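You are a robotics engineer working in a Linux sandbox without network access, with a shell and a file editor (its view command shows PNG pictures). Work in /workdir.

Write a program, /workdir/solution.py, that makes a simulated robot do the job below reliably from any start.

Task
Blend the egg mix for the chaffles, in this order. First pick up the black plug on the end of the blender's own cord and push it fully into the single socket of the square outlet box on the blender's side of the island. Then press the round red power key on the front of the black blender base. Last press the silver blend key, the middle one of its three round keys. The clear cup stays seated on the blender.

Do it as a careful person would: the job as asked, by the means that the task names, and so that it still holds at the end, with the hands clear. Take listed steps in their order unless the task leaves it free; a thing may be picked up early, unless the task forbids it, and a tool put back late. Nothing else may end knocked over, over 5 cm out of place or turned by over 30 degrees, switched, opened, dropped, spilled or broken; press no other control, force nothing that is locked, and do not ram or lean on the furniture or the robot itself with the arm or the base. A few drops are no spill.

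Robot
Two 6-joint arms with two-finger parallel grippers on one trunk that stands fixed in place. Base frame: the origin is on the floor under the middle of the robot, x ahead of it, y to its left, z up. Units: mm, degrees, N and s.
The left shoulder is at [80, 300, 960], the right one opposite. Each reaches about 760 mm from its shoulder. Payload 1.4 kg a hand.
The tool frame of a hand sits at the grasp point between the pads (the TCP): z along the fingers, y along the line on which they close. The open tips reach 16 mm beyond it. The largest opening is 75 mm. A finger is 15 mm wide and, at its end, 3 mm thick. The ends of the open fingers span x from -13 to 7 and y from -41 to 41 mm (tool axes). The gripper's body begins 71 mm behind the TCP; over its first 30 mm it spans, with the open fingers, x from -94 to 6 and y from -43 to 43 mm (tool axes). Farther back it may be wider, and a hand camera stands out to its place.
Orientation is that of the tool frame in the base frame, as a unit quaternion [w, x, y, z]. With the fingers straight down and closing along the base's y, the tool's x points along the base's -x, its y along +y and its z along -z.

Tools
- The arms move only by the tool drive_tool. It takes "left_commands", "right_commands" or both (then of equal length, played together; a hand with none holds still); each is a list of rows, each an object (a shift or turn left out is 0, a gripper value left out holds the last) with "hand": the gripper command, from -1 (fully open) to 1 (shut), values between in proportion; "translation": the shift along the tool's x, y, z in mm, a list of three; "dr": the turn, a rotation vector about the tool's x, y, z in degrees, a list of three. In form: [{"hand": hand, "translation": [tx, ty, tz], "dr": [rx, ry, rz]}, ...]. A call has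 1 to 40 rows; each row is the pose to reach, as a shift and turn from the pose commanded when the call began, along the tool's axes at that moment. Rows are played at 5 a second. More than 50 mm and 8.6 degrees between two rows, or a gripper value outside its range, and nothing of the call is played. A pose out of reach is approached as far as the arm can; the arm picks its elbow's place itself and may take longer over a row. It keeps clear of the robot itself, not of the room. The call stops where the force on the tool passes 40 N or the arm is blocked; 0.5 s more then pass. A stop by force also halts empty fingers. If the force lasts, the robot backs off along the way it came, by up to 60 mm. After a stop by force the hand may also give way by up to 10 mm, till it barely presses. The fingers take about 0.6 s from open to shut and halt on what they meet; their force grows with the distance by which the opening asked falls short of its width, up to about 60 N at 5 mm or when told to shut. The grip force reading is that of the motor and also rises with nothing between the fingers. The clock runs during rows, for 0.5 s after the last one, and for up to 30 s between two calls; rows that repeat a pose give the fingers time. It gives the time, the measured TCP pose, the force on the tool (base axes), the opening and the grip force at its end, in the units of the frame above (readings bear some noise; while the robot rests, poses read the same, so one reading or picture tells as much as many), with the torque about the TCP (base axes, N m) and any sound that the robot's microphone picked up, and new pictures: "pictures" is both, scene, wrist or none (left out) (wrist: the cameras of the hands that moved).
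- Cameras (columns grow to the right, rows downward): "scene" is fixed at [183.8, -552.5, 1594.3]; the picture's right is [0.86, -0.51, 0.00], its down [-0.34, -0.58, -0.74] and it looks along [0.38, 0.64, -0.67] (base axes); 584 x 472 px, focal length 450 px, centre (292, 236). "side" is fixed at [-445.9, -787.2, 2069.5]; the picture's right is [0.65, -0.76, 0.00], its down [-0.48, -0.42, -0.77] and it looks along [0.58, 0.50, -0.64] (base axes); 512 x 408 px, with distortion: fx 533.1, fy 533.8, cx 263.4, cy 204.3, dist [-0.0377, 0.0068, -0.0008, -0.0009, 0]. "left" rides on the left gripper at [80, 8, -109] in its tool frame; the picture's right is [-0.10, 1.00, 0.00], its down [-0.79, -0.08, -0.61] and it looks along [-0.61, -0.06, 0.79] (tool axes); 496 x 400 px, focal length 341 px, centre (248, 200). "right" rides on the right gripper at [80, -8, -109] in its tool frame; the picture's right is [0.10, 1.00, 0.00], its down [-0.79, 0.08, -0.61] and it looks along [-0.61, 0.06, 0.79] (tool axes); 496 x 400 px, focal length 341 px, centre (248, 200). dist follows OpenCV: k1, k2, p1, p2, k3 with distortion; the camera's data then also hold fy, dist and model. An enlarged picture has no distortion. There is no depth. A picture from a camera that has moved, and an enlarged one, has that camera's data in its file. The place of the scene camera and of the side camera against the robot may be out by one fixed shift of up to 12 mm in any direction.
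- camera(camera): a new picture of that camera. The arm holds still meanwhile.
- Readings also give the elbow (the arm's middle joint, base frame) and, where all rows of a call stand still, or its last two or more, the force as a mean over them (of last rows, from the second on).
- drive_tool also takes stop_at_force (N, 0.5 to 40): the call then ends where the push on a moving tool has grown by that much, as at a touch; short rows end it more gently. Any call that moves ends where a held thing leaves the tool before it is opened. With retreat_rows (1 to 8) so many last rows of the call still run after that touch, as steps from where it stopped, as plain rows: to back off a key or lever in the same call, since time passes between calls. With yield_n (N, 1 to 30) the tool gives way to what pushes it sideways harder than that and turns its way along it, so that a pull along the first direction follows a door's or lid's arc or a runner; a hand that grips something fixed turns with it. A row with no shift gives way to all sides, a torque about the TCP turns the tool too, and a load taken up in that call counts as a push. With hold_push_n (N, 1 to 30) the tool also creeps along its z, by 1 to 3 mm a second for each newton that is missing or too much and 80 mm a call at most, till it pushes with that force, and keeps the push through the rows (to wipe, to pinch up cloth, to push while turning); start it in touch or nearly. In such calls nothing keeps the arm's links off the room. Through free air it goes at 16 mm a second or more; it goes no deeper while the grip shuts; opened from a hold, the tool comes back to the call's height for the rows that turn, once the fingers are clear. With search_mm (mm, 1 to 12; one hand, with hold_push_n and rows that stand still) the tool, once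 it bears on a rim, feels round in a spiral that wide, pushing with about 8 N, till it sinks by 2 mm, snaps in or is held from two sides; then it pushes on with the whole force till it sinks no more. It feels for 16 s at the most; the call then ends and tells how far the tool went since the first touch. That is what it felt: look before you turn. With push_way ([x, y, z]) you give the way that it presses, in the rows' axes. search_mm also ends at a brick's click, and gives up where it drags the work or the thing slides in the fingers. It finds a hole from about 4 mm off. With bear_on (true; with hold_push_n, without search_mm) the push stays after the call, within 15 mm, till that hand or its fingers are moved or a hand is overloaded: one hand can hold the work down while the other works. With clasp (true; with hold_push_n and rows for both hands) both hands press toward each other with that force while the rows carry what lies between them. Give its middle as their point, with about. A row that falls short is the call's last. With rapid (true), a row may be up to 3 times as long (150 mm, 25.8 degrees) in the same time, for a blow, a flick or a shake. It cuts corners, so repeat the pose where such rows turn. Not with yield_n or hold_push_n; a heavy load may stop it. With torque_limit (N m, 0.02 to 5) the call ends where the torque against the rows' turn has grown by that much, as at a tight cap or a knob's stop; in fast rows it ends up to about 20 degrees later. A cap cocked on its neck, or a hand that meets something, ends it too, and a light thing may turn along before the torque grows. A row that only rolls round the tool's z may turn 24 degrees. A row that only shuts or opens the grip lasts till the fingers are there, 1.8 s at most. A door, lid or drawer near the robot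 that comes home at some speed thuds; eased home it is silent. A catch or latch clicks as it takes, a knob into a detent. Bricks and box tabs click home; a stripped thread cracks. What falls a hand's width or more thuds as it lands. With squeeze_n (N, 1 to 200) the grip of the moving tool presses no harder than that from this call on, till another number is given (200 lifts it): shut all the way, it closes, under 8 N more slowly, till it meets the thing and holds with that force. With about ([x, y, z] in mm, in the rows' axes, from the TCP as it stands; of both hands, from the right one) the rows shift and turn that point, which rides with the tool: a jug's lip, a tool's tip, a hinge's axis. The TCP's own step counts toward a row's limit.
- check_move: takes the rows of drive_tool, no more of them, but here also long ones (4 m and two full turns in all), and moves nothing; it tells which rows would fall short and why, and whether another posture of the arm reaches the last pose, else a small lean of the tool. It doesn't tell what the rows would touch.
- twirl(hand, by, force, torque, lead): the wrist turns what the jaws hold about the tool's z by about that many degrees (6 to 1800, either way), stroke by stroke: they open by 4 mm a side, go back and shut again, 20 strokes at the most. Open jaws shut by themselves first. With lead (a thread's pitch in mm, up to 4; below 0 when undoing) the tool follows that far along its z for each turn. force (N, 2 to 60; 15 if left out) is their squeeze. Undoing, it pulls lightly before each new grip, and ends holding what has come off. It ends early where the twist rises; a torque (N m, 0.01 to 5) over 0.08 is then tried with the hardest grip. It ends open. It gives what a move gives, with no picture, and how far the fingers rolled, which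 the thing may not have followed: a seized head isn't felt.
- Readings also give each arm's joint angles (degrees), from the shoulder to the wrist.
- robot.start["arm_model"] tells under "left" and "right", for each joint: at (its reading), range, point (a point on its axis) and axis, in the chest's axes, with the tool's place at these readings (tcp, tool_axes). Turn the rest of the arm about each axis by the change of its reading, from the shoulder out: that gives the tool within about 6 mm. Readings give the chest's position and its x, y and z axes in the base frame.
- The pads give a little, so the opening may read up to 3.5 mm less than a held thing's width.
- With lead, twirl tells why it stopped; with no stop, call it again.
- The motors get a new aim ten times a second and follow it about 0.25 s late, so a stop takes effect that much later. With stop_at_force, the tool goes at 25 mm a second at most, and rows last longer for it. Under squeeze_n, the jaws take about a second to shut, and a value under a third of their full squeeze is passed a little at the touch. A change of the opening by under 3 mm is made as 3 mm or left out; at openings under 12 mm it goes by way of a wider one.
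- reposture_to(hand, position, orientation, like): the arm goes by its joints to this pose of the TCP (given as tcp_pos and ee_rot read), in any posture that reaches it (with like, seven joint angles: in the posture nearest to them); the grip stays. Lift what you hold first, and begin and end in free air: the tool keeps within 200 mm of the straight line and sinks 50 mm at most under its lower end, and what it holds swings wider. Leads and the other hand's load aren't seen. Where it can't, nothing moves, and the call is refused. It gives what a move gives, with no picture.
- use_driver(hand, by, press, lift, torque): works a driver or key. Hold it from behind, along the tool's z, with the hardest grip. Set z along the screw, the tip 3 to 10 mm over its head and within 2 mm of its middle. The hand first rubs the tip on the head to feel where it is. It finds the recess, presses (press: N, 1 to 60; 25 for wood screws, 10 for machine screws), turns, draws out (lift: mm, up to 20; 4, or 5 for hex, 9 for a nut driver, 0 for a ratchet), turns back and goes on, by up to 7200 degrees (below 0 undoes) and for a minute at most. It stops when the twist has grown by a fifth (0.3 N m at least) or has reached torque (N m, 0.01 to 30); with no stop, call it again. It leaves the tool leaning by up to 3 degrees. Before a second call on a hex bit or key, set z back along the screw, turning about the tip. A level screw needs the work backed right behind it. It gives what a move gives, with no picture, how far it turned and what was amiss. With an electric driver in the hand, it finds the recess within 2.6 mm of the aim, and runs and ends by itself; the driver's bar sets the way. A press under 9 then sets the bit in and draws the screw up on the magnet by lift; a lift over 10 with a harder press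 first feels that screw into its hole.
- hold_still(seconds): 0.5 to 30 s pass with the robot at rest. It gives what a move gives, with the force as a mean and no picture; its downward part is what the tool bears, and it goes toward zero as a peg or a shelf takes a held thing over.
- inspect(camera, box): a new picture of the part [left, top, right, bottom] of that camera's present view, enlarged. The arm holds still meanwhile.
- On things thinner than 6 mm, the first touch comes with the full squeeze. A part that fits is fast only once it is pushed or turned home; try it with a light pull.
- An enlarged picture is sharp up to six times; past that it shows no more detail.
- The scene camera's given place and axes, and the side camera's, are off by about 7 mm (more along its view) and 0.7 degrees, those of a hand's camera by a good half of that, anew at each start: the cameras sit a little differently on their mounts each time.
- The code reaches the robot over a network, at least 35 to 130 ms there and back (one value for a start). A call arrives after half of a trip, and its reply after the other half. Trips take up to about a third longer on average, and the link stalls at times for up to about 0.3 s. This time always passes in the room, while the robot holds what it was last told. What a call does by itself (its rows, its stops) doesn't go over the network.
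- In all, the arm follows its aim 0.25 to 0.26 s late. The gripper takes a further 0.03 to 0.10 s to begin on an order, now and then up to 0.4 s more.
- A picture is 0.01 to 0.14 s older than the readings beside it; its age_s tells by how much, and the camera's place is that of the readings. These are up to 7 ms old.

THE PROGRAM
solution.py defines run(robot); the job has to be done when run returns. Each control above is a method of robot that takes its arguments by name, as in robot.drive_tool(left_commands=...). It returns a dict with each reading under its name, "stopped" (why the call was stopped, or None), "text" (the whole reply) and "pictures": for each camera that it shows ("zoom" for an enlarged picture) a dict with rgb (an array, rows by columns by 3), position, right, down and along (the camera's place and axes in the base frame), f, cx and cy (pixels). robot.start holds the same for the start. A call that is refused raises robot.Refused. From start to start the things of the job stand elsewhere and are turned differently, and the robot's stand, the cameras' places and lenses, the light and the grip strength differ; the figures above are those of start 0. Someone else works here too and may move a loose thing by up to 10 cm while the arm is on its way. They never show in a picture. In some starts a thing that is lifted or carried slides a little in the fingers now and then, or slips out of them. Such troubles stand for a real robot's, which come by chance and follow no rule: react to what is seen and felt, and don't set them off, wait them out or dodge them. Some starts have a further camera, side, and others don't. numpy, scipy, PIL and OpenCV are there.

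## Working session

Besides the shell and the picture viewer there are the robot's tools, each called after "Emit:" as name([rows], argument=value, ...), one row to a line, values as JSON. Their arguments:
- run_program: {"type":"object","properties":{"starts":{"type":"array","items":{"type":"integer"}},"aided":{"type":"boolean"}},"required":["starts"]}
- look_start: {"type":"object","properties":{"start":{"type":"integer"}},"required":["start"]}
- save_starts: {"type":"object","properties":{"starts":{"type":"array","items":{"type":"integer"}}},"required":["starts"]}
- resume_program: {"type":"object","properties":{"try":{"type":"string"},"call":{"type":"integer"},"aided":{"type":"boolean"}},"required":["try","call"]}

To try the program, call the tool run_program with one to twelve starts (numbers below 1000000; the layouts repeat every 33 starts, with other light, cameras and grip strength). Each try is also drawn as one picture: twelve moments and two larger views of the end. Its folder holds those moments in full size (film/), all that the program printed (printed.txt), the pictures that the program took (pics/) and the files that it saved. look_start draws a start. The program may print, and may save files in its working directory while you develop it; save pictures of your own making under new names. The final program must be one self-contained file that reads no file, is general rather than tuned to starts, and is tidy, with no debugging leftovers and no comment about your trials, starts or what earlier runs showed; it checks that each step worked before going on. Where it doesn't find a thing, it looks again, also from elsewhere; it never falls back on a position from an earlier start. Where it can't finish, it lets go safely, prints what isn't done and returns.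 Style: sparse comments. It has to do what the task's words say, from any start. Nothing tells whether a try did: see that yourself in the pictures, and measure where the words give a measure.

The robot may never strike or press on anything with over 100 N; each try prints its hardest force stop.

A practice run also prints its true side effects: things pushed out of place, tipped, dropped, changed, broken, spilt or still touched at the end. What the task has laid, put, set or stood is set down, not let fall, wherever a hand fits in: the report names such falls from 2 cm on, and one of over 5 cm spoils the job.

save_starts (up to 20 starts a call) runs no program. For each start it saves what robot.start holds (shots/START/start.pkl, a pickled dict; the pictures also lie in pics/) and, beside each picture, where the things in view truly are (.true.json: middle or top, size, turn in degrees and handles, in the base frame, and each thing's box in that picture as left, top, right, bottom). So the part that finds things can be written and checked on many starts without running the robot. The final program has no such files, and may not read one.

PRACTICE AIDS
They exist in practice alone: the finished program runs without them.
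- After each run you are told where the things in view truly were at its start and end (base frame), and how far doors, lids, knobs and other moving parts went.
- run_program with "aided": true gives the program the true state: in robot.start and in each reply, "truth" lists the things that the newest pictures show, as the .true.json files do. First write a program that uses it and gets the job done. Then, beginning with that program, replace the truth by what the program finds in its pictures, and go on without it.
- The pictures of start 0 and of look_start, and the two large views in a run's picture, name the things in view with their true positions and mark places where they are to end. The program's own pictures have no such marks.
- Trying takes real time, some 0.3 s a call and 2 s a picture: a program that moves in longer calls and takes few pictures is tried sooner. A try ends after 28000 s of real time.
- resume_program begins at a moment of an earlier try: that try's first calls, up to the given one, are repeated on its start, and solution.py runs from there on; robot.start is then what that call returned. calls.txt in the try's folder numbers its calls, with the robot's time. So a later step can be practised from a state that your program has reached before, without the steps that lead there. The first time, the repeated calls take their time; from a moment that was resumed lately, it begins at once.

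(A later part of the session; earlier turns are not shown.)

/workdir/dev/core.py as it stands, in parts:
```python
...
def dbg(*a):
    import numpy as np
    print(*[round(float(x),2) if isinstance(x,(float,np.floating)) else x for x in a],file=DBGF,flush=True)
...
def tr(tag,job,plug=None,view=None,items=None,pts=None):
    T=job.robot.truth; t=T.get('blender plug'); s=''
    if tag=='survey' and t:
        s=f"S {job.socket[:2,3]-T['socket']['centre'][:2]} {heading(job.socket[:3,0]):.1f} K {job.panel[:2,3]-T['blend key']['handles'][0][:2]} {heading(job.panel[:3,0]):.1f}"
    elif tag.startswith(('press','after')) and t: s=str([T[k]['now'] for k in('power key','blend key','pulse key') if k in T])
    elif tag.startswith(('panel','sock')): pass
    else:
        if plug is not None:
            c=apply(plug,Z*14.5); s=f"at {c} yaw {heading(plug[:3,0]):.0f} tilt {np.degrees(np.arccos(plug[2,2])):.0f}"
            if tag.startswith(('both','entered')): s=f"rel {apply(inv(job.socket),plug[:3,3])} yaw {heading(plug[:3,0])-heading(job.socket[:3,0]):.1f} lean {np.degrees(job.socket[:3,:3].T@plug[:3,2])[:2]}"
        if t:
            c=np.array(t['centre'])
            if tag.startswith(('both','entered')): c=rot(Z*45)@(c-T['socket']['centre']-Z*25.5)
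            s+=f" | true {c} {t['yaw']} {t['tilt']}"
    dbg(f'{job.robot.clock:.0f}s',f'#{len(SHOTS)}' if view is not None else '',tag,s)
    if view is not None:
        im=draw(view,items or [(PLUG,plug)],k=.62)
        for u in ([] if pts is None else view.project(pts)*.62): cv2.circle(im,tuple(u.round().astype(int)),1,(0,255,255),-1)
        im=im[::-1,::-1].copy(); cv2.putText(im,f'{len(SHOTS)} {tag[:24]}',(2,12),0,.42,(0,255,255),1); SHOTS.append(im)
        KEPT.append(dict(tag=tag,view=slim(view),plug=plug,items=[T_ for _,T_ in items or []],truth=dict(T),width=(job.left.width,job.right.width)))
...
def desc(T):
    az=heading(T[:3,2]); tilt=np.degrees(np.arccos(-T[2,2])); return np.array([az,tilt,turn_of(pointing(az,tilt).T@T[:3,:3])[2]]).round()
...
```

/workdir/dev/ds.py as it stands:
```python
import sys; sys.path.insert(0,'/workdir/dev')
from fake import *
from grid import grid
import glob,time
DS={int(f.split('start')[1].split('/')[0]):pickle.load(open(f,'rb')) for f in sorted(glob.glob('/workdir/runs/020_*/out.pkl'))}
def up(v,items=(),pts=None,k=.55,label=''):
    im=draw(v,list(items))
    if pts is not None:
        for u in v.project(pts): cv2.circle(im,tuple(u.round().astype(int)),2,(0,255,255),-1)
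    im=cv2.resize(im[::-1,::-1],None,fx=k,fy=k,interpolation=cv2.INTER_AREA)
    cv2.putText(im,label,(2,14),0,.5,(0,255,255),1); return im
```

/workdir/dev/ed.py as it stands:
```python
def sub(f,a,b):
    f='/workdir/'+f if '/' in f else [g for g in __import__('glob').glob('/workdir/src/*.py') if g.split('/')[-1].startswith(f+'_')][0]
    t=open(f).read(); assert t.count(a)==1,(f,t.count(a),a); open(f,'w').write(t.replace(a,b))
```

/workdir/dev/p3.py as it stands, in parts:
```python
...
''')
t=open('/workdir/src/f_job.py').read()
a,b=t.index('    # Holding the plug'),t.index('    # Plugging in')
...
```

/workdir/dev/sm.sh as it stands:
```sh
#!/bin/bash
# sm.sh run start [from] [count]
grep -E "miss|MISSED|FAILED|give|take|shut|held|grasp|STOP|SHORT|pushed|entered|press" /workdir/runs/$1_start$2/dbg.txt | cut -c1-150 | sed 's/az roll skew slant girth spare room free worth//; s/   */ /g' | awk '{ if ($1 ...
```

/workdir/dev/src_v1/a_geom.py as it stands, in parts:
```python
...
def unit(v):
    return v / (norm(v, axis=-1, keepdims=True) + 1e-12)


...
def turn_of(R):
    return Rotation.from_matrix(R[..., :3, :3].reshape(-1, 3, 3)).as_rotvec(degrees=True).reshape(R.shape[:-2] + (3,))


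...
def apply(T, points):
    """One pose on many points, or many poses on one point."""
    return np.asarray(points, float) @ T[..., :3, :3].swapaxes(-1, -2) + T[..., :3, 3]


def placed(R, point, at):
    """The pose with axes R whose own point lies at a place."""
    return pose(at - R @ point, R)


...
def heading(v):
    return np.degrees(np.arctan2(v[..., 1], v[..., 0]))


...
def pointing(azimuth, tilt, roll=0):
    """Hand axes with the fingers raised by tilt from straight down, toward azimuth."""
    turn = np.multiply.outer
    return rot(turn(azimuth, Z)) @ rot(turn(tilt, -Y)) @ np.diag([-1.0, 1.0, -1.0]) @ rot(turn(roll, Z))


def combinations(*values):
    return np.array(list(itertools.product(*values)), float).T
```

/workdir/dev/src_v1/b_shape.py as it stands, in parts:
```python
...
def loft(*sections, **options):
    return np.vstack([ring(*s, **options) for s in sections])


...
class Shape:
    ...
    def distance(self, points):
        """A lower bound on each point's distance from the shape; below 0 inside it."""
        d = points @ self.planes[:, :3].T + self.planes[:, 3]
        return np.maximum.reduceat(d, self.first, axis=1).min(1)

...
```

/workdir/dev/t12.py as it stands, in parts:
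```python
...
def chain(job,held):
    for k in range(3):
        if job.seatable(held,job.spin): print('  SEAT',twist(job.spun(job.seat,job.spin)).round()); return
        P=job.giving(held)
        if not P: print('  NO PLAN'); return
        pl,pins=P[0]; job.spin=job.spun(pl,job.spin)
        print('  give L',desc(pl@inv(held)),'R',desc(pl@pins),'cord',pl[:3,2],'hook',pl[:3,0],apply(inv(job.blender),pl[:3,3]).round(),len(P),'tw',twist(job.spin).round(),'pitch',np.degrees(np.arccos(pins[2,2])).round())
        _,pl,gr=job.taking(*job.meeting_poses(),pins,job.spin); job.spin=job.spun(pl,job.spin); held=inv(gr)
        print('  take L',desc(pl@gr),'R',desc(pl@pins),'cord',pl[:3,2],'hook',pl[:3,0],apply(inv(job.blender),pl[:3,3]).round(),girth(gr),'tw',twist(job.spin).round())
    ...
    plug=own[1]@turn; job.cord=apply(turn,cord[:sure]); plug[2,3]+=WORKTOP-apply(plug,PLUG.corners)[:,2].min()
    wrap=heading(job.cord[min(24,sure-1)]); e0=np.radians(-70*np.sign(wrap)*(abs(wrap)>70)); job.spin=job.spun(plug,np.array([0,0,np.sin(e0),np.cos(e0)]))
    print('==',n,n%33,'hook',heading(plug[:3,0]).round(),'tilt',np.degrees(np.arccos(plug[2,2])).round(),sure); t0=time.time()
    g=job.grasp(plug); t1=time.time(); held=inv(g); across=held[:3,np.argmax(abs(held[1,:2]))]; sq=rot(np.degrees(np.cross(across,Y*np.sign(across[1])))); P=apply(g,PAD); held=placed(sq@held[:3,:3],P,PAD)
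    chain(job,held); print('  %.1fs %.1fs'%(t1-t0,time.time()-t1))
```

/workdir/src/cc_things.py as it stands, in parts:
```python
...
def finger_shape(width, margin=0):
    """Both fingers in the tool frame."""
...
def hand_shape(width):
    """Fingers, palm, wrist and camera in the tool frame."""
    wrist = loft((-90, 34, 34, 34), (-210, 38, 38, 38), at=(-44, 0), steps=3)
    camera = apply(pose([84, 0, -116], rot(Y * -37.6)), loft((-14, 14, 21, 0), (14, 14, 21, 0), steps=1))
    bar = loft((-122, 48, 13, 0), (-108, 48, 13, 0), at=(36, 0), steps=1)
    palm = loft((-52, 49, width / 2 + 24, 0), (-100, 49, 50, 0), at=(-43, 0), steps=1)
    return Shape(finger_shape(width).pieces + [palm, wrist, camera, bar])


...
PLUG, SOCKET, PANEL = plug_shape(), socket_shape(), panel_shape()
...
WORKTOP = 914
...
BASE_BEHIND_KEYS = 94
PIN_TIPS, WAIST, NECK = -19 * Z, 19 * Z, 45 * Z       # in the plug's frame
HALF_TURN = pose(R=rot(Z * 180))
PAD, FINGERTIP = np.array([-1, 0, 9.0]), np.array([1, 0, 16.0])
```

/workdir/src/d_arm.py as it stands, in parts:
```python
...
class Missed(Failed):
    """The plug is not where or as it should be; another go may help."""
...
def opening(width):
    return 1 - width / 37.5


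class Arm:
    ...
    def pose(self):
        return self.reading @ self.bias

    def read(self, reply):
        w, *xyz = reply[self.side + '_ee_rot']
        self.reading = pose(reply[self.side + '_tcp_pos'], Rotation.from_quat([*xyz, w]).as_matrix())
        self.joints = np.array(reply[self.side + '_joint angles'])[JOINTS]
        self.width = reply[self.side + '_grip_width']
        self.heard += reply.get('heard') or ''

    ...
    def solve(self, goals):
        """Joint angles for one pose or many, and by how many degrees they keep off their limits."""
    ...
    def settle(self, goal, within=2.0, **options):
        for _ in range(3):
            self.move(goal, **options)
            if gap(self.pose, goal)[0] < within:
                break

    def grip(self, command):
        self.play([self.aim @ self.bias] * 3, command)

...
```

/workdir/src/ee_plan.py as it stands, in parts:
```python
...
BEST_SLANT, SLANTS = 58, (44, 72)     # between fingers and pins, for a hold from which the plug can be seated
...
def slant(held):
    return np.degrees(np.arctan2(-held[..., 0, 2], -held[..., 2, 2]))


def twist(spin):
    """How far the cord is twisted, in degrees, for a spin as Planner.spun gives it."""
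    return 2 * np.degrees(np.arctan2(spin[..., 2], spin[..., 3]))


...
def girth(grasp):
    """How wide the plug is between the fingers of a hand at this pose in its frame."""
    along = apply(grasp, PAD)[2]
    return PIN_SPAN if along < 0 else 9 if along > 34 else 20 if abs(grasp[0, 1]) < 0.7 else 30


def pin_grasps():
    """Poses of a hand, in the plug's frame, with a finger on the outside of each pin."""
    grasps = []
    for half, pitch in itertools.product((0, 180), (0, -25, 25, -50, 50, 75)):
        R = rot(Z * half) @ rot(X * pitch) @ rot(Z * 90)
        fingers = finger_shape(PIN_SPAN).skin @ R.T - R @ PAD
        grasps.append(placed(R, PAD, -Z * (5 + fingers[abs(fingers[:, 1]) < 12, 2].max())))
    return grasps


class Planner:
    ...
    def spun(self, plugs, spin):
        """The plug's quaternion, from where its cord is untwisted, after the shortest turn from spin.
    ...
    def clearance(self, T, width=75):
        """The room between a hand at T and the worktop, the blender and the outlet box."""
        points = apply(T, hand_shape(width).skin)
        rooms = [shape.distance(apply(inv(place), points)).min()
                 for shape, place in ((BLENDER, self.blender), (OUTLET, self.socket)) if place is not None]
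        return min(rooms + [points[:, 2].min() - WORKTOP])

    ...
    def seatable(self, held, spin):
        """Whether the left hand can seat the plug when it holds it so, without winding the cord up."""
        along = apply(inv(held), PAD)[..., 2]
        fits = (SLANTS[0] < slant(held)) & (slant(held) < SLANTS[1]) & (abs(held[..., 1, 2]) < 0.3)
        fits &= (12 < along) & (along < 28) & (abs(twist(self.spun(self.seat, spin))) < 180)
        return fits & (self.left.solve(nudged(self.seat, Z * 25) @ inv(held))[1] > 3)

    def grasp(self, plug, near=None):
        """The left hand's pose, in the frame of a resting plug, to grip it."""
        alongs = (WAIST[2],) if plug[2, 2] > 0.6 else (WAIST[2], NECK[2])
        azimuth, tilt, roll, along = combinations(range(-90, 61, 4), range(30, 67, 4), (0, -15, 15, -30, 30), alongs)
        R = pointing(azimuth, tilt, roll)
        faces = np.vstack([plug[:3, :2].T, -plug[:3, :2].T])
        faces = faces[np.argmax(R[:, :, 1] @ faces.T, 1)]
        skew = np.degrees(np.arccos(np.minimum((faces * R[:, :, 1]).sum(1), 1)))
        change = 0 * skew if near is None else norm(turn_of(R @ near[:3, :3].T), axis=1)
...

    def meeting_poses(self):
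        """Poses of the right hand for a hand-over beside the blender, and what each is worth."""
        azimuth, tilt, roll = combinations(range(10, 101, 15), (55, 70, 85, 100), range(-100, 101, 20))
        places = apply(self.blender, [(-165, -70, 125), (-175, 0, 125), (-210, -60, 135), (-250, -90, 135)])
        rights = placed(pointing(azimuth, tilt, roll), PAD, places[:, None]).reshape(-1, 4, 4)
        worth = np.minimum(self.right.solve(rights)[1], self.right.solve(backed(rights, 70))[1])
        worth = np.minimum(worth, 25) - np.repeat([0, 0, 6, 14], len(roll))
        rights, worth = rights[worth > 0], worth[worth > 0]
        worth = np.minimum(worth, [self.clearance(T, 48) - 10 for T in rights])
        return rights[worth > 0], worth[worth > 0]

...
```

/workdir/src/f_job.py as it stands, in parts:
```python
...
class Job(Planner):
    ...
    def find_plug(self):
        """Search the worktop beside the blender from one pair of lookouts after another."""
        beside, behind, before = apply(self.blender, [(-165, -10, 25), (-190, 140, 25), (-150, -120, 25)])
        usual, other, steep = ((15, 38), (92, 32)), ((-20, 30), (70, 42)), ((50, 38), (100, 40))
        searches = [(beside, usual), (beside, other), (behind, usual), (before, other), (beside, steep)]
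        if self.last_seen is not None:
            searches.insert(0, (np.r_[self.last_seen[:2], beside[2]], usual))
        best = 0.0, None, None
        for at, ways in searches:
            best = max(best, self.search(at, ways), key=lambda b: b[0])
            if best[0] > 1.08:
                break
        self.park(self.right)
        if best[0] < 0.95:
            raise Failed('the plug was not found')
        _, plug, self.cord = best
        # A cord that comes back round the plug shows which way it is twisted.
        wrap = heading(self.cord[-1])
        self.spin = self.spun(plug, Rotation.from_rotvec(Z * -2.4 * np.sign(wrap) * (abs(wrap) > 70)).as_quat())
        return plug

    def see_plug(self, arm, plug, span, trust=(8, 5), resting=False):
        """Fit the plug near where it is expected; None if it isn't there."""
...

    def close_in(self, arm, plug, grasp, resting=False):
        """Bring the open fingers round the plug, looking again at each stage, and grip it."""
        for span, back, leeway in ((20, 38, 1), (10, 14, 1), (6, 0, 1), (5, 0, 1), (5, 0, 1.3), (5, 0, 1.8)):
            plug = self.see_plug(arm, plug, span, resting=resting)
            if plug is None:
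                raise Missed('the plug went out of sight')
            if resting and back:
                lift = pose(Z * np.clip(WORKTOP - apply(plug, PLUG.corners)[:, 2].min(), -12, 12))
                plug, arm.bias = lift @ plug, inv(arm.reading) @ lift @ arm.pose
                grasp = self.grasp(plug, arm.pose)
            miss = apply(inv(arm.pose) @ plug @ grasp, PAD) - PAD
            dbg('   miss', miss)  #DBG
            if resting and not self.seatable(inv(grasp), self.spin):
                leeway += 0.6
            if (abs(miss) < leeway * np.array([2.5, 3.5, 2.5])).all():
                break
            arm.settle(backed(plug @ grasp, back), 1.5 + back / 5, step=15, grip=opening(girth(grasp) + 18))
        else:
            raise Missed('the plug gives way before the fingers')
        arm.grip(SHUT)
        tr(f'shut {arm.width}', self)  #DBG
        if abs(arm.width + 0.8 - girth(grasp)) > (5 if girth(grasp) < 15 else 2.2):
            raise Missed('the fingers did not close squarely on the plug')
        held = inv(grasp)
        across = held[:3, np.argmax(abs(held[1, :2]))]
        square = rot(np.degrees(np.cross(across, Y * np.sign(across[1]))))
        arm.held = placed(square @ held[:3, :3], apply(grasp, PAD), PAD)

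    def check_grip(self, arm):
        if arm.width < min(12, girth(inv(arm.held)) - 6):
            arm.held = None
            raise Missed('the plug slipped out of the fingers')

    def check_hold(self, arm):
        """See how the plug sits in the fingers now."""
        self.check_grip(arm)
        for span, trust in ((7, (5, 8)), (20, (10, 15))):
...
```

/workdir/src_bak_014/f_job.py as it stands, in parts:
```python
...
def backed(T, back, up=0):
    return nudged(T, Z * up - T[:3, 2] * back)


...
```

```bash
cd /workdir; cp -r src dev/src_v2; python - <<'EOF'
import re
p='src/ee_plan.py'; s=open(p).read()
a=s.index("    def grasp(self, plug, near=None):"); b=s.index("    def meeting_poses(self):")
new='''    def grasp_options(self, plug, near):
        """Poses of the left hand round a resting plug's body, its neck or the cord next to that.

        Gives the poses, what each is worth so far, and the plug's pose in the hand once the fingers are shut.
        """
        azimuth, tilt, roll = combinations(range(-90, 61, 4), range(30, 71, 4), range(-105, 106, 15))
        R = pointing(azimuth, tilt, roll)
        change = 0 * roll if near is None else norm(turn_of(R @ near[:3, :3].T), axis=1)
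        closing = R[:, :, 1] @ plug[:3, :3]
        sides = np.vstack([X, Y, -X, -Y])
        spots = [(WAIST, sides[np.argmax(closing @ sides.T, 1)], 36, 0), (NECK, unit(closing * [1, 1, 0]), 12, -7)]
        if len(self.cord) > 3:
            spots.append((self.cord[1], unit(closing - np.outer(closing @ (way := unit(self.cord[2] - self.cord[0])), way)), 9, -12))
        options = []
        for spot, faces, most, bonus in spots:
            skew = np.degrees(np.arccos(np.minimum((faces * closing).sum(1), 1)))
            good = (skew < most) & (change < 25)
            hands = placed(R[good], PAD, np.maximum(apply(plug, spot), [-np.inf, -np.inf, WORKTOP + 12]))
            squared = plug[:3, :3] @ rot(unit(np.cross(faces, closing)) * skew[:, None])[good]
            worth = bonus - 0.4 * skew - 2 * np.maximum(0, skew - 17) - 0.15 * np.minimum(abs(roll), 30) - 0.5 * change
            options.append((hands, worth[good], inv(hands) @ placed(squared, spot, apply(plug, spot))))
        return map(np.concatenate, zip(*options))

    def grasp(self, plug, near=None):
        """The left hand's best pose, in the frame of a resting plug, to grip it."""
        hands, worth, held = self.grasp_options(plug, near)
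        spare = np.minimum(self.left.solve(hands)[1], self.left.solve(backed(hands, 75, 20))[1])
        sight = norm(np.cross(plug[:3, 2], unit(apply(hands, self.left.mount[:3, 3]) - apply(plug, WAIST))), axis=1)
        worth += 0.5 * np.minimum(spare, 20) + 40 * np.minimum(0, sight - 0.7)
        # A hold that is not fit for the socket costs one hand-over, or two if the cord is much twisted.
        hand_overs = 0.03 * abs(slant(held) - 30) + 0.15 * np.maximum(0, twist(self.spin) - heading(hands[:, :3, 2]) - 65)
        worth += np.where(self.seatable(held, self.spin), 30 - 0.4 * abs(slant(held) - BEST_SLANT), -hand_overs)
        best, chosen = -np.inf, None
        for i in np.argsort(-worth):
            if spare[i] < 2 or worth[i] < best:
                continue
            grasp = inv(plug) @ hands[i]
            total = worth[i] - np.interp(self.room_from_cord(grasp), (-4, 12, 20), (36, 4, 0))
            if total > best:
                ways = ((0, 0, gape(grasp)), (38, 0, gape(grasp)), (75, 20, 75))
                room = min(self.clearance(backed(hands[i], back, up), width) for back, up, width in ways)
                if room > 1.5 and total - max(0, 8 - room) > best:
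                    best, chosen = total - max(0, 8 - room), grasp
                    info = (*desc(hands[i]), apply(grasp, PAD)[2], gap(inv(grasp), held[i])[1], slant(held[i]), girth(chosen), spare[i], room, self.room_from_cord(grasp), sight[i], best)  #DBG
        if chosen is None:
            raise Missed('the plug cannot be gripped where it lies')
        dbg('  grasp az %d tilt %d roll %d at %d skew %d slant %d girth %d spare %d room %d free %d sight %.1f worth %d' % info, 'twist %d' % twist(self.spin))  #DBG
        return chosen

    def room_from_cord(self, grasp):
        """How near the open hand comes to the cord on its way in, and to the plug's body if it goes for the cord."""
        points = self.cord if girth(grasp) > 15 else np.vstack([self.cord, PLUG.corners[PLUG.corners[:, 2] < 30]])
        points = apply(inv(grasp), points) + np.outer(range(0, 61, 15), Z)[:, None]
        return hand_shape(gape(grasp)).distance(points.reshape(-1, 3)).min(initial=np.inf)

'''
s=s[:a]+new+s[b:]
s=s.replace('''def pin_grasps():''','''def gape(grasp):
    """How far the fingers are opened on their way to a grasp."""
    return max(32, girth(grasp) + 18)


def pin_grasps():''')
open(p,'w').write(s)

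p='src/cc_things.py'; s=open(p).read()
s=s.replace("palm = loft((-52, 49, width / 2 + 24, 0), (-100, 49, 50, 0), at=(-43, 0), steps=1)","palm = loft((-66, 49, 50, 0), (-100, 49, 50, 0), at=(-43, 0), steps=1)")
s=s.replace("-19 * Z, 19 * Z, 45 * Z","-19 * Z, 19 * Z, 44 * Z")
open(p,'w').write(s)

p='src/f_job.py'; s=open(p).read()
s=s.replace('''        wrap = heading(self.cord[-1])
        self.spin = self.spun(plug, Rotation.from_rotvec(Z * -2.4 * np.sign(wrap) * (abs(wrap) > 70)).as_quat())
''','''        wrap = np.unwrap([0, *heading(self.cord[4:])], period=360)[-1]
        self.spin = self.spun(plug, Rotation.from_rotvec(-Z * np.clip(wrap, -140, 140), degrees=True).as_quat())
''')
a=s.index("    def close_in("); b=s.index("    def check_grip(")
s=s[:a]+'''    def close_in(self, arm, plug, grasp, resting=False):
        """Bring the open fingers round the plug, looking again at each stage, and grip it."""
        for span, back, leeway in ((20, 38, 1), (10, 14, 1), (6, 0, 1), (5, 0, 1), (5, 0, 1.3), (5, 0, 1.8)):
            seen = self.see_plug(arm, plug, span, resting=resting)
            plug = self.see_plug(arm, plug, 2.5 * span, (12, 10), resting) if seen is None else seen
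            if plug is None:
                raise Missed('the plug went out of sight')
            if resting and back:
                lift = pose(Z * np.clip(WORKTOP - apply(plug, PLUG.corners)[:, 2].min(), -12, 12))
                plug, arm.bias = lift @ plug, inv(arm.reading) @ lift @ arm.pose
                grasp = self.grasp(plug, arm.pose)
                facing = (plug @ grasp)[:3, :3]
            goal = plug @ grasp
            if resting:
                # A plug that leans away from a touch is not chased round.
                goal = placed(facing, PAD, apply(goal, PAD))
                if not back and (gap(goal, plug @ grasp)[1] > 25 or gap(goal, arm.pose)[0] > 28):
                    raise Missed('the plug gives way before the fingers')
                leeway += 0 if self.seatable(inv(grasp), self.spin) else 0.6
            miss = apply(inv(arm.pose) @ goal, PAD) - PAD
            dbg('   miss', miss)  #DBG
            if (abs(miss) < leeway * np.array([2.5, 3.5, 2.5])).all():
                break
            arm.settle(backed(goal, back), 1.5 + back / 5, step=15, grip=opening(gape(grasp)))
        else:
            raise Missed('the plug gives way before the fingers')
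        arm.grip(SHUT)
        tr(f'shut {arm.width}', self)  #DBG
        if abs(arm.width + 0.8 - girth(grasp)) > (5 if girth(grasp) < 15 else 2.2):
            raise Missed('the fingers did not close squarely on the plug')
        held = inv(goal) @ plug
        across = held[:3, np.argmax(abs(held[1, :2]))] if girth(grasp) > 15 else Y
        square = rot(np.degrees(np.cross(across, Y * np.sign(across[1]))))
        arm.held = placed(square @ held[:3, :3], apply(grasp, PAD), PAD)

'''+s[b:]
open(p,'w').write(s)

p='dev/core.py'; s=open(p).read()
s=s.replace('''            s+=f" | true {c} {t['yaw']} {t['tilt']}"''','''            s+=f" | true {c} {t['yaw']} {t['tilt']}"
            if tag.startswith('see'):
                a=job.left if 'left' in tag else job.right
                s+=f" ERR {apply(plug,Z*14.5)-c} RAW {apply(a.reading@inv(a.pose)@plug,Z*14.5)-c} {desc(a.reading)}"''')
open(p,'w').write(s)
p='dev/t12.py'; s=open(p).read()
a=s.index("    wrap=heading"); b=s.index("    print('==',n")
s=s[:a]+"    wrap=np.unwrap([0,*heading(job.cord[4:26])],period=360)[-1]; job.spin=job.spun(plug,Rotation.from_rotvec(-Z*np.clip(wrap,-140,140),degrees=True).as_quat())\n"+s[b:]
s=s.replace("across=held[:3,np.argmax(abs(held[1,:2]))];","across=held[:3,np.argmax(abs(held[1,:2]))] if girth(g)>15 else Y;")
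open(p,'w').write(s)
EOF
cd dev; python t12.py 2>&1 | cut -c1-190
```

```text
calib left 0.94 [-1.6  1.4 -2.6  0.   0.1 -0. ]
calib right 0.96 [-0.4  0.6 -3.6  0.   0.1 -0. ]
== 33 0 hook 169.0 tilt 1.0 30
  grasp az -26 tilt 42 roll 15 at 59 skew 2 slant 40 girth 9 spare 23 room 66 free 13 sight 0.9 worth -20 twist 119
  give L [-69.  98. -36.] R [ 70.  85. -20.] cord [0.2 0.9 0.3] hook [-0.9  0.3 -0.3] [-171.  -60.  129.] 4 tw 98.0 pitch 25.0
  take L [-43.  81. -96.] R [ 55.  85. -80.] cord [ 0.2  1.  -0. ] hook [-0.2  0.  -1. ] [-171.  -59.  125.] 30 tw 41.0
  give L [ -68.   84. -100.] R [ 55.  85. 100.] cord [ 0.6  0.8 -0.1] hook [-0.2  0.  -1. ] [-166.  -58.  124.] 8 tw 15.0 pitch 0.0
  take L [ -77.   60. -118.] R [55. 85. 40.] cord [ 0.6  0.8 -0.1] hook [ 0.6 -0.5 -0.6] [-166.  -58.  124.] 20 tw -45.0
  SEAT -92.0
  1.0s 2.0s
== 35 2 hook 58.0 tilt 6.0 30
  grasp az -30 tilt 58 roll 0 at 18 skew 2 slant 64 girth 30 spare 71 room 16 free 19 sight 1.0 worth 7 twist 9
  give L [-62.  83. -99.] R [ 55.  85. 100.] cord [ 0.6  0.8 -0.1] hook [-0.2  0.  -1. ] [-166.  -58.  124.] 6 tw 16.0 pitch 0.0
  take L [ -77.   60. -118.] R [55. 85. 40.] cord [ 0.6  0.8 -0.1] hook [ 0.6 -0.5 -0.6] [-166.  -58.  124.] 20 tw -44.0
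  SEAT -96.0
  0.6s 0.9s
== 36 3 hook -62.0 tilt 5.0 30
  grasp az 26 tilt 58 roll 0 at 18 skew 2 slant 62 girth 30 spare 25 room 17 free 17 sight 1.0 worth 35 twist -110
  SEAT -94.0
  0.7s 0.0s
== 37 4 hook 109.0 tilt 8.0 30
  grasp az 18 tilt 58 roll 0 at 18 skew 5 slant 52 girth 30 spare 42 room 17 free 15 sight 1.0 worth 4 twist 66
  give L [ -73.   85. -100.] R [ 55.  85. 100.] cord [ 0.6  0.8 -0.1] hook [-0.2  0.  -1. ] [-167.  -58.  124.] 9 tw 22.0 pitch 0.0
  take L [ -70.   76. -105.] R [55. 85. 20.] cord [ 0.6  0.8 -0.1] hook [ 0.8 -0.6 -0.3] [-167.  -58.  124.] 20 tw -58.0
  SEAT -88.0
  1.1s 1.5s
== 46 13 hook 150.0 tilt 2.0 29
  grasp az 26 tilt 70 roll 0 at 43 skew 1 slant 68 girth 9 spare 27 room 8 free 4 sight 1.0 worth -18 twist 101
  give L [ -43.   78. -102.] R [ 70.  85. -40.] cord [ 0.3  0.9 -0.1] hook [-0.7  0.2 -0.6] [-169.  -59.  124.] 5 tw 72.0 pitch 0.0
  take L [ -53.   84. -100.] R [ 70.  85. -80.] cord [ 0.3  0.9 -0.1] hook [-0.2 -0.  -1. ] [-169.  -59.  124.] 30 tw 32.0
  give L [ -68.   84. -100.] R [ 55.  85. 100.] cord [ 0.6  0.8 -0.1] hook [-0.2  0.  -1. ] [-166.  -58.  124.] 8 tw 17.0 pitch 0.0
  take L [ -70.   76. -105.] R [55. 85. 20.] cord [ 0.6  0.8 -0.1] hook [ 0.8 -0.6 -0.3] [-166.  -58.  124.] 20 tw -63.0
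  SEAT -93.0
  1.2s 2.2s
== 47 14 hook 33.0 tilt 5.0 30
  grasp az 26 tilt 58 roll 0 at 18 skew 8 slant 55 girth 20 spare 28 room 9 free 14 sight 1.0 worth 32 twist -17
  SEAT -96.0
  0.7s 0.0s
== 48 15 hook -146.0 tilt 64.0 30
  grasp az -18 tilt 58 roll -105 at 59 skew 3 slant 33 girth 9 spare 19 room 13 free 14 sight 0.8 worth -11 twist -192
  give L [ -68.   74. -141.] R [85. 85. 20.] cord [ 0.1  1.  -0.1] hook [-0.9  0.1  0.3] [-217.  -51.  134.] 3 tw -212.0 pitch 0.0
  take L [ -68.   84. -100.] R [ 55.  85. 100.] cord [ 0.6  0.8 -0.1] hook [ 0.2 -0.   1. ] [-167.  -58.  124.] 30 tw -162.0
  SEAT -92.0
  1.7s 0.8s
== 50 17 hook -132.0 tilt 67.0 30
  grasp az -14 tilt 58 roll -90 at 59 skew 0 slant 25 girth 9 spare 32 room 14 free 15 sight 0.7 worth -9 twist -177
  give L [ -72.   83. -103.] R [85. 85. -0.] cord [ 0.1  1.  -0.1] hook [-1.   0.1  0. ] [-218.  -51.  134.] 2 tw -230.0 pitch 0.0
  take L [ -68.   84. -100.] R [ 55.  85. 100.] cord [ 0.6  0.8 -0.1] hook [ 0.2 -0.   1. ] [-167.  -58.  124.] 30 tw -160.0
  SEAT -91.0
  2.4s 0.9s
== 51 18 hook -53.0 tilt 94.0 29
  grasp az -6 tilt 38 roll 0 at 18 skew 12 slant -57 girth 20 spare 21 room 6 free 21 sight 0.5 worth -22 twist 143
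  give L [-68.  93.  86.] R [55. 85.  0.] cord [ 0.6  0.8 -0.1] hook [ 0.8 -0.6 -0. ] [-166.  -58.  124.] 6 tw -83.0 pitch 0.0
  take L [ -70.   76. -105.] R [55. 85. 20.] cord [ 0.6  0.8 -0.1] hook [ 0.8 -0.6 -0.3] [-166.  -58.  124.] 20 tw -63.0
  SEAT -93.0
  0.7s 1.1s
== 53 20 hook -172.0 tilt 5.0 30
  grasp az -18 tilt 46 roll 0 at 59 skew 4 slant 43 girth 9 spare 34 room 69 free 14 sight 0.9 worth -20 twist 139
  give L [-70.  90. -54.] R [70. 85. -0.] cord [0.3 0.9 0.3] hook [-0.9  0.3  0. ] [-169.  -59.  129.] 4 tw 111.0 pitch 25.0
  take L [-43.  81. -96.] R [ 55.  85. -80.] cord [ 0.2  1.  -0. ] hook [-0.2  0.  -1. ] [-171.  -59.  125.] 30 tw 42.0
  give L [ -68.   84. -100.] R [ 55.  85. 100.] cord [ 0.6  0.8 -0.1] hook [-0.2  0.  -1. ] [-166.  -58.  124.] 8 tw 16.0 pitch 0.0
  take L [ -70.   76. -105.] R [55. 85. 20.] cord [ 0.6  0.8 -0.1] hook [ 0.8 -0.6 -0.3] [-166.  -58.  124.] 20 tw -64.0
  SEAT -97.0
  1.0s 1.8s
== 61 28 hook 72.0 tilt 93.0 30
  grasp az -14 tilt 34 roll 0 at 44 skew 0 slant -58 girth 9 spare 23 room 5 free 8 sight 0.4 worth -30 twist 82
  give L [-59.  64.  65.] R [70. 85. -0.] cord [ 0.3  0.9 -0.1] hook [ 0.9 -0.3 -0. ] [-215.  -49.  134.] 5 tw -67.0 pitch 0.0
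  take L [ -55.   76. -105.] R [70. 85. 20.] cord [ 0.3  0.9 -0.1] hook [ 0.9 -0.3 -0.3] [-215.  -49.  134.] 20 tw -47.0
  SEAT -94.0
  1.4s 1.2s
== 63 30 hook -117.0 tilt 4.0 30
  grasp az -26 tilt 58 roll 0 at 18 skew 0 slant 54 girth 30 spare 66 room 11 free 13 sight 1.0 worth 35 twist -168
  SEAT -94.0
  0.8s 0.0s
```

```bash
cd /workdir/dev; python - <<'EOF'
from ed import sub
sub('ee',"0.15 * np.maximum(0, twist(self.spin) - heading(hands[:, :3, 2]) - 65)","0.3 * np.clip(twist(self.spin) - heading(hands[:, :3, 2]) - 55, 0, 20)")
EOF
python t12.py 46 37 33 61 2>&1 | grep -E "==|grasp" | cut -c1-190; cd ..; dev/sm.sh 025 28 1 24 | grep -v SHORT | cut -c1-140; cat solution.py
```

```text
== 33 0 hook 169.0 tilt 1.0 30
  grasp az -26 tilt 42 roll 15 at 59 skew 2 slant 40 girth 9 spare 23 room 66 free 13 sight 0.9 worth -14 twist 119
== 37 4 hook 109.0 tilt 8.0 30
  grasp az 18 tilt 58 roll 0 at 18 skew 5 slant 52 girth 30 spare 42 room 17 free 15 sight 1.0 worth 4 twist 66
== 46 13 hook 150.0 tilt 2.0 29
  grasp az -46 tilt 58 roll 0 at 59 skew 5 slant 59 girth 9 spare 22 room 57 free 12 sight 1.0 worth -14 twist 101
== 61 28 hook 72.0 tilt 93.0 30
  grasp az -30 tilt 30 roll 0 at 59 skew 8 slant -62 girth 9 spare 19 room 4 free 13 sight 0.5 worth -30 twist 82
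 grasp az -2 tilt 42 roll 15 at 19 skew 25 slant -53 girth 20 spare 26 room 3 free 20 sight 0.3 worth -27 twist 78
 grasp az -2 tilt 42 roll 15 at 19 skew 27 slant -52 girth 20 spare 27 room 1 free 20 sight 0.3 worth -32 twist 77
[16.4 3.8 101.8]
 grasp az -6 tilt 38 roll 15 at 19 skew 28 slant -55 girth 20 spare 19 room 1 free 21 sight 0.4 worth -36 twist 77
[2.3 1.5 39.3][-5.2-1.4 9.7] [-0.90.9 0.7] 
45s shut 19.1 | true [571. 6. 930.] -130.0 93
 held [-1.7 -0.2 20. ] -55.7 [-0. -1. -0.] twist 102.4
 give L [-54. 87. 95.] R [70. 70. -0.] cord [0.3 0.9 0.1] hook [ 0.9 -0.3 -0. ] [-169. -58. 126.] 6
 held [-2.3 -0.4 21.4] -55.23 [ 0. -1. -0.] twist -70.28
[-8.711.9 55.2] [-2.3 -10.9 42.9][3.1 -1.7 10.5][-2.52. 5.2] [-0.80.2 2.4] 
74s shut 22.5 | true [ 613. 41. 1051.] 165.0 86
 held [ 0.2 -1. -16.9] 151.16 [-1. 0.1 -0. ] twist -63.71
 take L [-42. 57. -99.] R [ 55. 85. -60.] cord [0.2 1. 0.2] hook [ 0.5 -0.2 0.8] [-173. -55. 127.] 30
 held [ -0.3 -2. -10.1] 152.73 [-1. 0.2 -0. ] twist -108.01
STOP left stopped in row 7 (right hand): the held thing left the tool; the commanded pose is now the measured one
MISSED the plug went out of sight
 take L [ -46. 50. -106.] R [ 55. 85. -60.] cord [0.2 1. 0.2] hook [ 0.6 -0.2 0.7] [-169. -60. 125.] 30
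MISSED the plug slipped out of the fingers
 grasp az -46 tilt 38 roll 0 at 19 skew 14 slant -53 girth 30 spare 20 room 5 free 22 sight 0.3 worth 1 twist -18
 grasp az -46 tilt 38 roll 0 at 19 skew 13 slant -53 girth 30 spare 19 room 2 free 22 sight 0.3 worth 0 twist -17
[12.72.8 90.5] 
 grasp az -46 tilt 38 roll 0 at 19 skew 13 slant -54 girth 30 spare 18 room 3 free 22 sight 0.4 worth 0 twist -17
[1.2 -1.4 43.3][-1.20.8 11.6] [-0.10.9 0.2] 
126s shut 30.9 | true [575. -12. 926.] -134.0 91
import sys; sys.path.insert(0,'/workdir/dev')
import core
run=core.main
```

```bash
cd /workdir/dev; python - <<'EOF'
from core import *
for g,(half,pitch) in zip(pin_grasps(),itertools.product((0,180),(0,-25,25,-50,50,75))):
    if half: break
    f=apply(g,finger_shape(PIN_SPAN).skin); f=f[(abs(f[:,1])<2)&(f[:,0]>0)]
    print(pitch,apply(g,PAD),'finger over pin axis z',f[:,2].min().round(1),f[:,2].max().round(1), 'tip',apply(g,FINGERTIP))
EOF
grep -E "held|shut|take|give" ../runs/02[2-5]_*/dbg.txt | grep -E "held \[ *-?[0-9.]+ +-?[0-9.]+ +-" | awk -F'held' '{print $1 $2}' | cut -c9-100 | head -70
```

```text
0 [  0.   0. -12.] finger over pin axis z -93.0 -63.5 tip [ 0.  2. -5.]
-25 [  0.    0.  -12.4] finger over pin axis z -5.0 -5.0 tip [ 0.   4.8 -6.9]
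25 [  0.   0. -14.] finger over pin axis z -103.4 -5.5 tip [ 0.  -1.1 -6.8]
022_start13/dbg.txt:    [-2.5 -2.5 -1.6] 62.64 [-1.   0.1 -0.1]
022_start13/dbg.txt:    [-6.3 -0.9 -1.9] 56.95 [ 1.  0. -0.]
022_start18/dbg.txt:    [ 0.5 -0.2 -0.4] 59.71 [-0.  1.  0.]
022_start2/dbg.txt:    [ 2.2 -0.3 -2.3] 61.83 [-0.1  1.   0. ]
022_start4/dbg.txt:    [ 2.8 -0.2 -3.6] 63.72 [-0.  1. -0.]
022_start4/dbg.txt:    [ 3.2 -0.5 -1.1] 119.96 [ 1.  0. -0.]
022_start4/dbg.txt:    [ 3.4 -0.6 -1. ] 119.61 [ 1.  0. -0.]
022_start6/dbg.txt:    [ 0.4 -0.1 -2.7] 57.22 [0. 1. 0.]
022_start6/dbg.txt:    [ 1.3  0.  -2.6] 93.72 [-0.  1. -0.]
022_start6/dbg.txt:    [ 0.7 -0.1 -0.5] 94.76 [-0.  1. -0.]
022_start6/dbg.txt:    [ 0.8 -0.1 -0.9] 93.37 [-0.  1.  0.]
022_start7/dbg.txt:    [ 1.  -0.3 -2.7] 55.79 [-1.   0.1  0.1]
023_start18/dbg.txt:    [ 0.5 -0.1 -0.5] 59.67 [-0.  1.  0.]
025_start0/dbg.txt:    [  0.4   0.4 -18.7] 149.6 [-1.  0.  0.] twist -85.31
025_start0/dbg.txt:    [  0.5   0.5 -17.3] 149.83 [-1. -0. -0.] twist -87.41
025_start12/dbg.txt:    [  0.3  -0.3 -11.8] 179.72 [-1. -0. -0.] twist 11.41
025_start12/dbg.txt:    [  0.2   0.2 -12.4] -179.96 [-1.  0. -0.] twist -46.88
025_start18/dbg.txt:    [ 0.2 -1.5 -9.2] -178.17 [-1. -0.  0.] twist -82.0
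025_start18/dbg.txt:    [ 0.2 -1.4 -8.7] -177.65 [-1. -0.  0.] twist -63.74
025_start2/dbg.txt:    [  0.2   1.3 -11.9] -179.88 [-1. -0.  0.] twist 17.4
025_start2/dbg.txt:    [ -0.    1.4 -11.8] -179.73 [-1.  0.  0.] twist -63.47
025_start2/dbg.txt:    [ -0.    1.3 -11.7] -179.79 [-1.  0.  0.] twist -63.65
025_start2/dbg.txt:    [  0.    1.4 -11.8] -179.7 [-1.  0.  0.] twist -63.79
025_start2/dbg.txt:    [ -0.    1.3 -11.7] -179.84 [-1.  0.  0.] twist -63.85
025_start2/dbg.txt:    [  0.    1.4 -11.8] -179.79 [-1.  0.  0.] twist -64.27
025_start2/dbg.txt:    [ -0.    1.4 -11.8] -179.8 [-1. -0.  0.] twist -64.01
025_start28/dbg.txt:    [  0.2  -1.  -16.9] 151.16 [-1.   0.1 -0. ] twist -63.71
025_start28/dbg.txt:    [ -0.3  -2.  -10.1] 152.73 [-1.   0.2 -0. ] twist -108.01
025_start28/dbg.txt:    [ -0.   -0.6 -12.2] 150.24 [-1. -0. -0.] twist -116.55
025_start28/dbg.txt:    [  0.1  -0.6 -12.3] 150.17 [-1. -0. -0.] twist -91.93Traceback (most recent call last):
  File "<stdin>", line 5, in <module>
    return umr_minimum(a, axis, None, out, keepdims, initial, where)
ValueError: zero-size array to reduction operation minimum which has no identity
```

```bash
cd /workdir/dev; python - <<'EOF'
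from ed import sub
sub('ee',"""                plans.append((total + back[0] - 0.04 * gap(plug, back[1])[1] + 80 * pins[2, 2], plug, pins))""",
"""                sight = norm(unit(apply(pins, self.right.mount[:3, 3]))[:2])
                total += back[0] - 0.04 * gap(plug, back[1])[1] + 60 * pins[2, 2] + 60 * min(sight, 0.6)
                plans.append((total, plug, pins))""")
sub('f',"""'hook', plug[:3, 0], apply(inv(self.blender), plug[:3, 3]).round(), len(plans))""","""'hook', plug[:3, 0], 'pad', apply(pins, PAD)[2], len(plans))""")
EOF
sed -i 's/np.degrees(np.arccos(pins\[2,2\])).round())/np.degrees(np.arccos(pins[2,2])).round(),apply(pins,PAD)[2].round(1))/' t12.py
python t12.py 46 33 53 61 48 50 2>&1 | grep -E "==|give" | cut -c1-190
```

```text
== 33 0 hook 169.0 tilt 1.0 30
  give L [-68.  91. -82.] R [70. 85. 20.] cord [ 0.3  0.9 -0.1] hook [-0.9  0.3  0.3] [-169.  -59.  124.] 4 tw 130.0 pitch 0.0 -12.0
  give L [ -68.   84. -100.] R [ 55.  85. 100.] cord [ 0.6  0.8 -0.1] hook [-0.2  0.  -1. ] [-166.  -58.  124.] 8 tw 15.0 pitch 0.0 -12.0
== 46 13 hook 150.0 tilt 2.0 29
  give L [-51.  90. -98.] R [70. 85. 20.] cord [ 0.3  0.9 -0.1] hook [-0.9  0.3  0.3] [-214.  -49.  134.] 4 tw 132.0 pitch 0.0 -12.0
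  give L [ -68.   84. -100.] R [ 55.  85. 100.] cord [ 0.6  0.8 -0.1] hook [-0.2  0.  -1. ] [-166.  -58.  124.] 8 tw 17.0 pitch 0.0 -12.0
== 48 15 hook -146.0 tilt 64.0 30
  give L [ -68.   74. -141.] R [85. 85. 20.] cord [ 0.1  1.  -0.1] hook [-0.9  0.1  0.3] [-217.  -51.  134.] 3 tw -212.0 pitch 0.0 -12.0
== 50 17 hook -132.0 tilt 67.0 30
  give L [ -72.   83. -103.] R [85. 85. -0.] cord [ 0.1  1.  -0.1] hook [-1.   0.1  0. ] [-218.  -51.  134.] 2 tw -230.0 pitch 0.0 -12.0
== 53 20 hook -172.0 tilt 5.0 30
  give L [-66.  95. -86.] R [70. 85. 20.] cord [ 0.3  0.9 -0.1] hook [-0.9  0.3  0.3] [-214.  -49.  134.] 4 tw 131.0 pitch 0.0 -12.0
  give L [ -68.   84. -100.] R [ 55.  85. 100.] cord [ 0.6  0.8 -0.1] hook [-0.2  0.  -1. ] [-166.  -58.  124.] 8 tw 16.0 pitch 0.0 -12.0
== 61 28 hook 72.0 tilt 93.0 30
  give L [-53.  79.  78.] R [ 70.  70. -20.] cord [ 0.3  0.9 -0.3] hook [ 0.9 -0.2  0.3] [-169.  -60.  121.] 5 tw -87.0 pitch 0.0 -12.0
```

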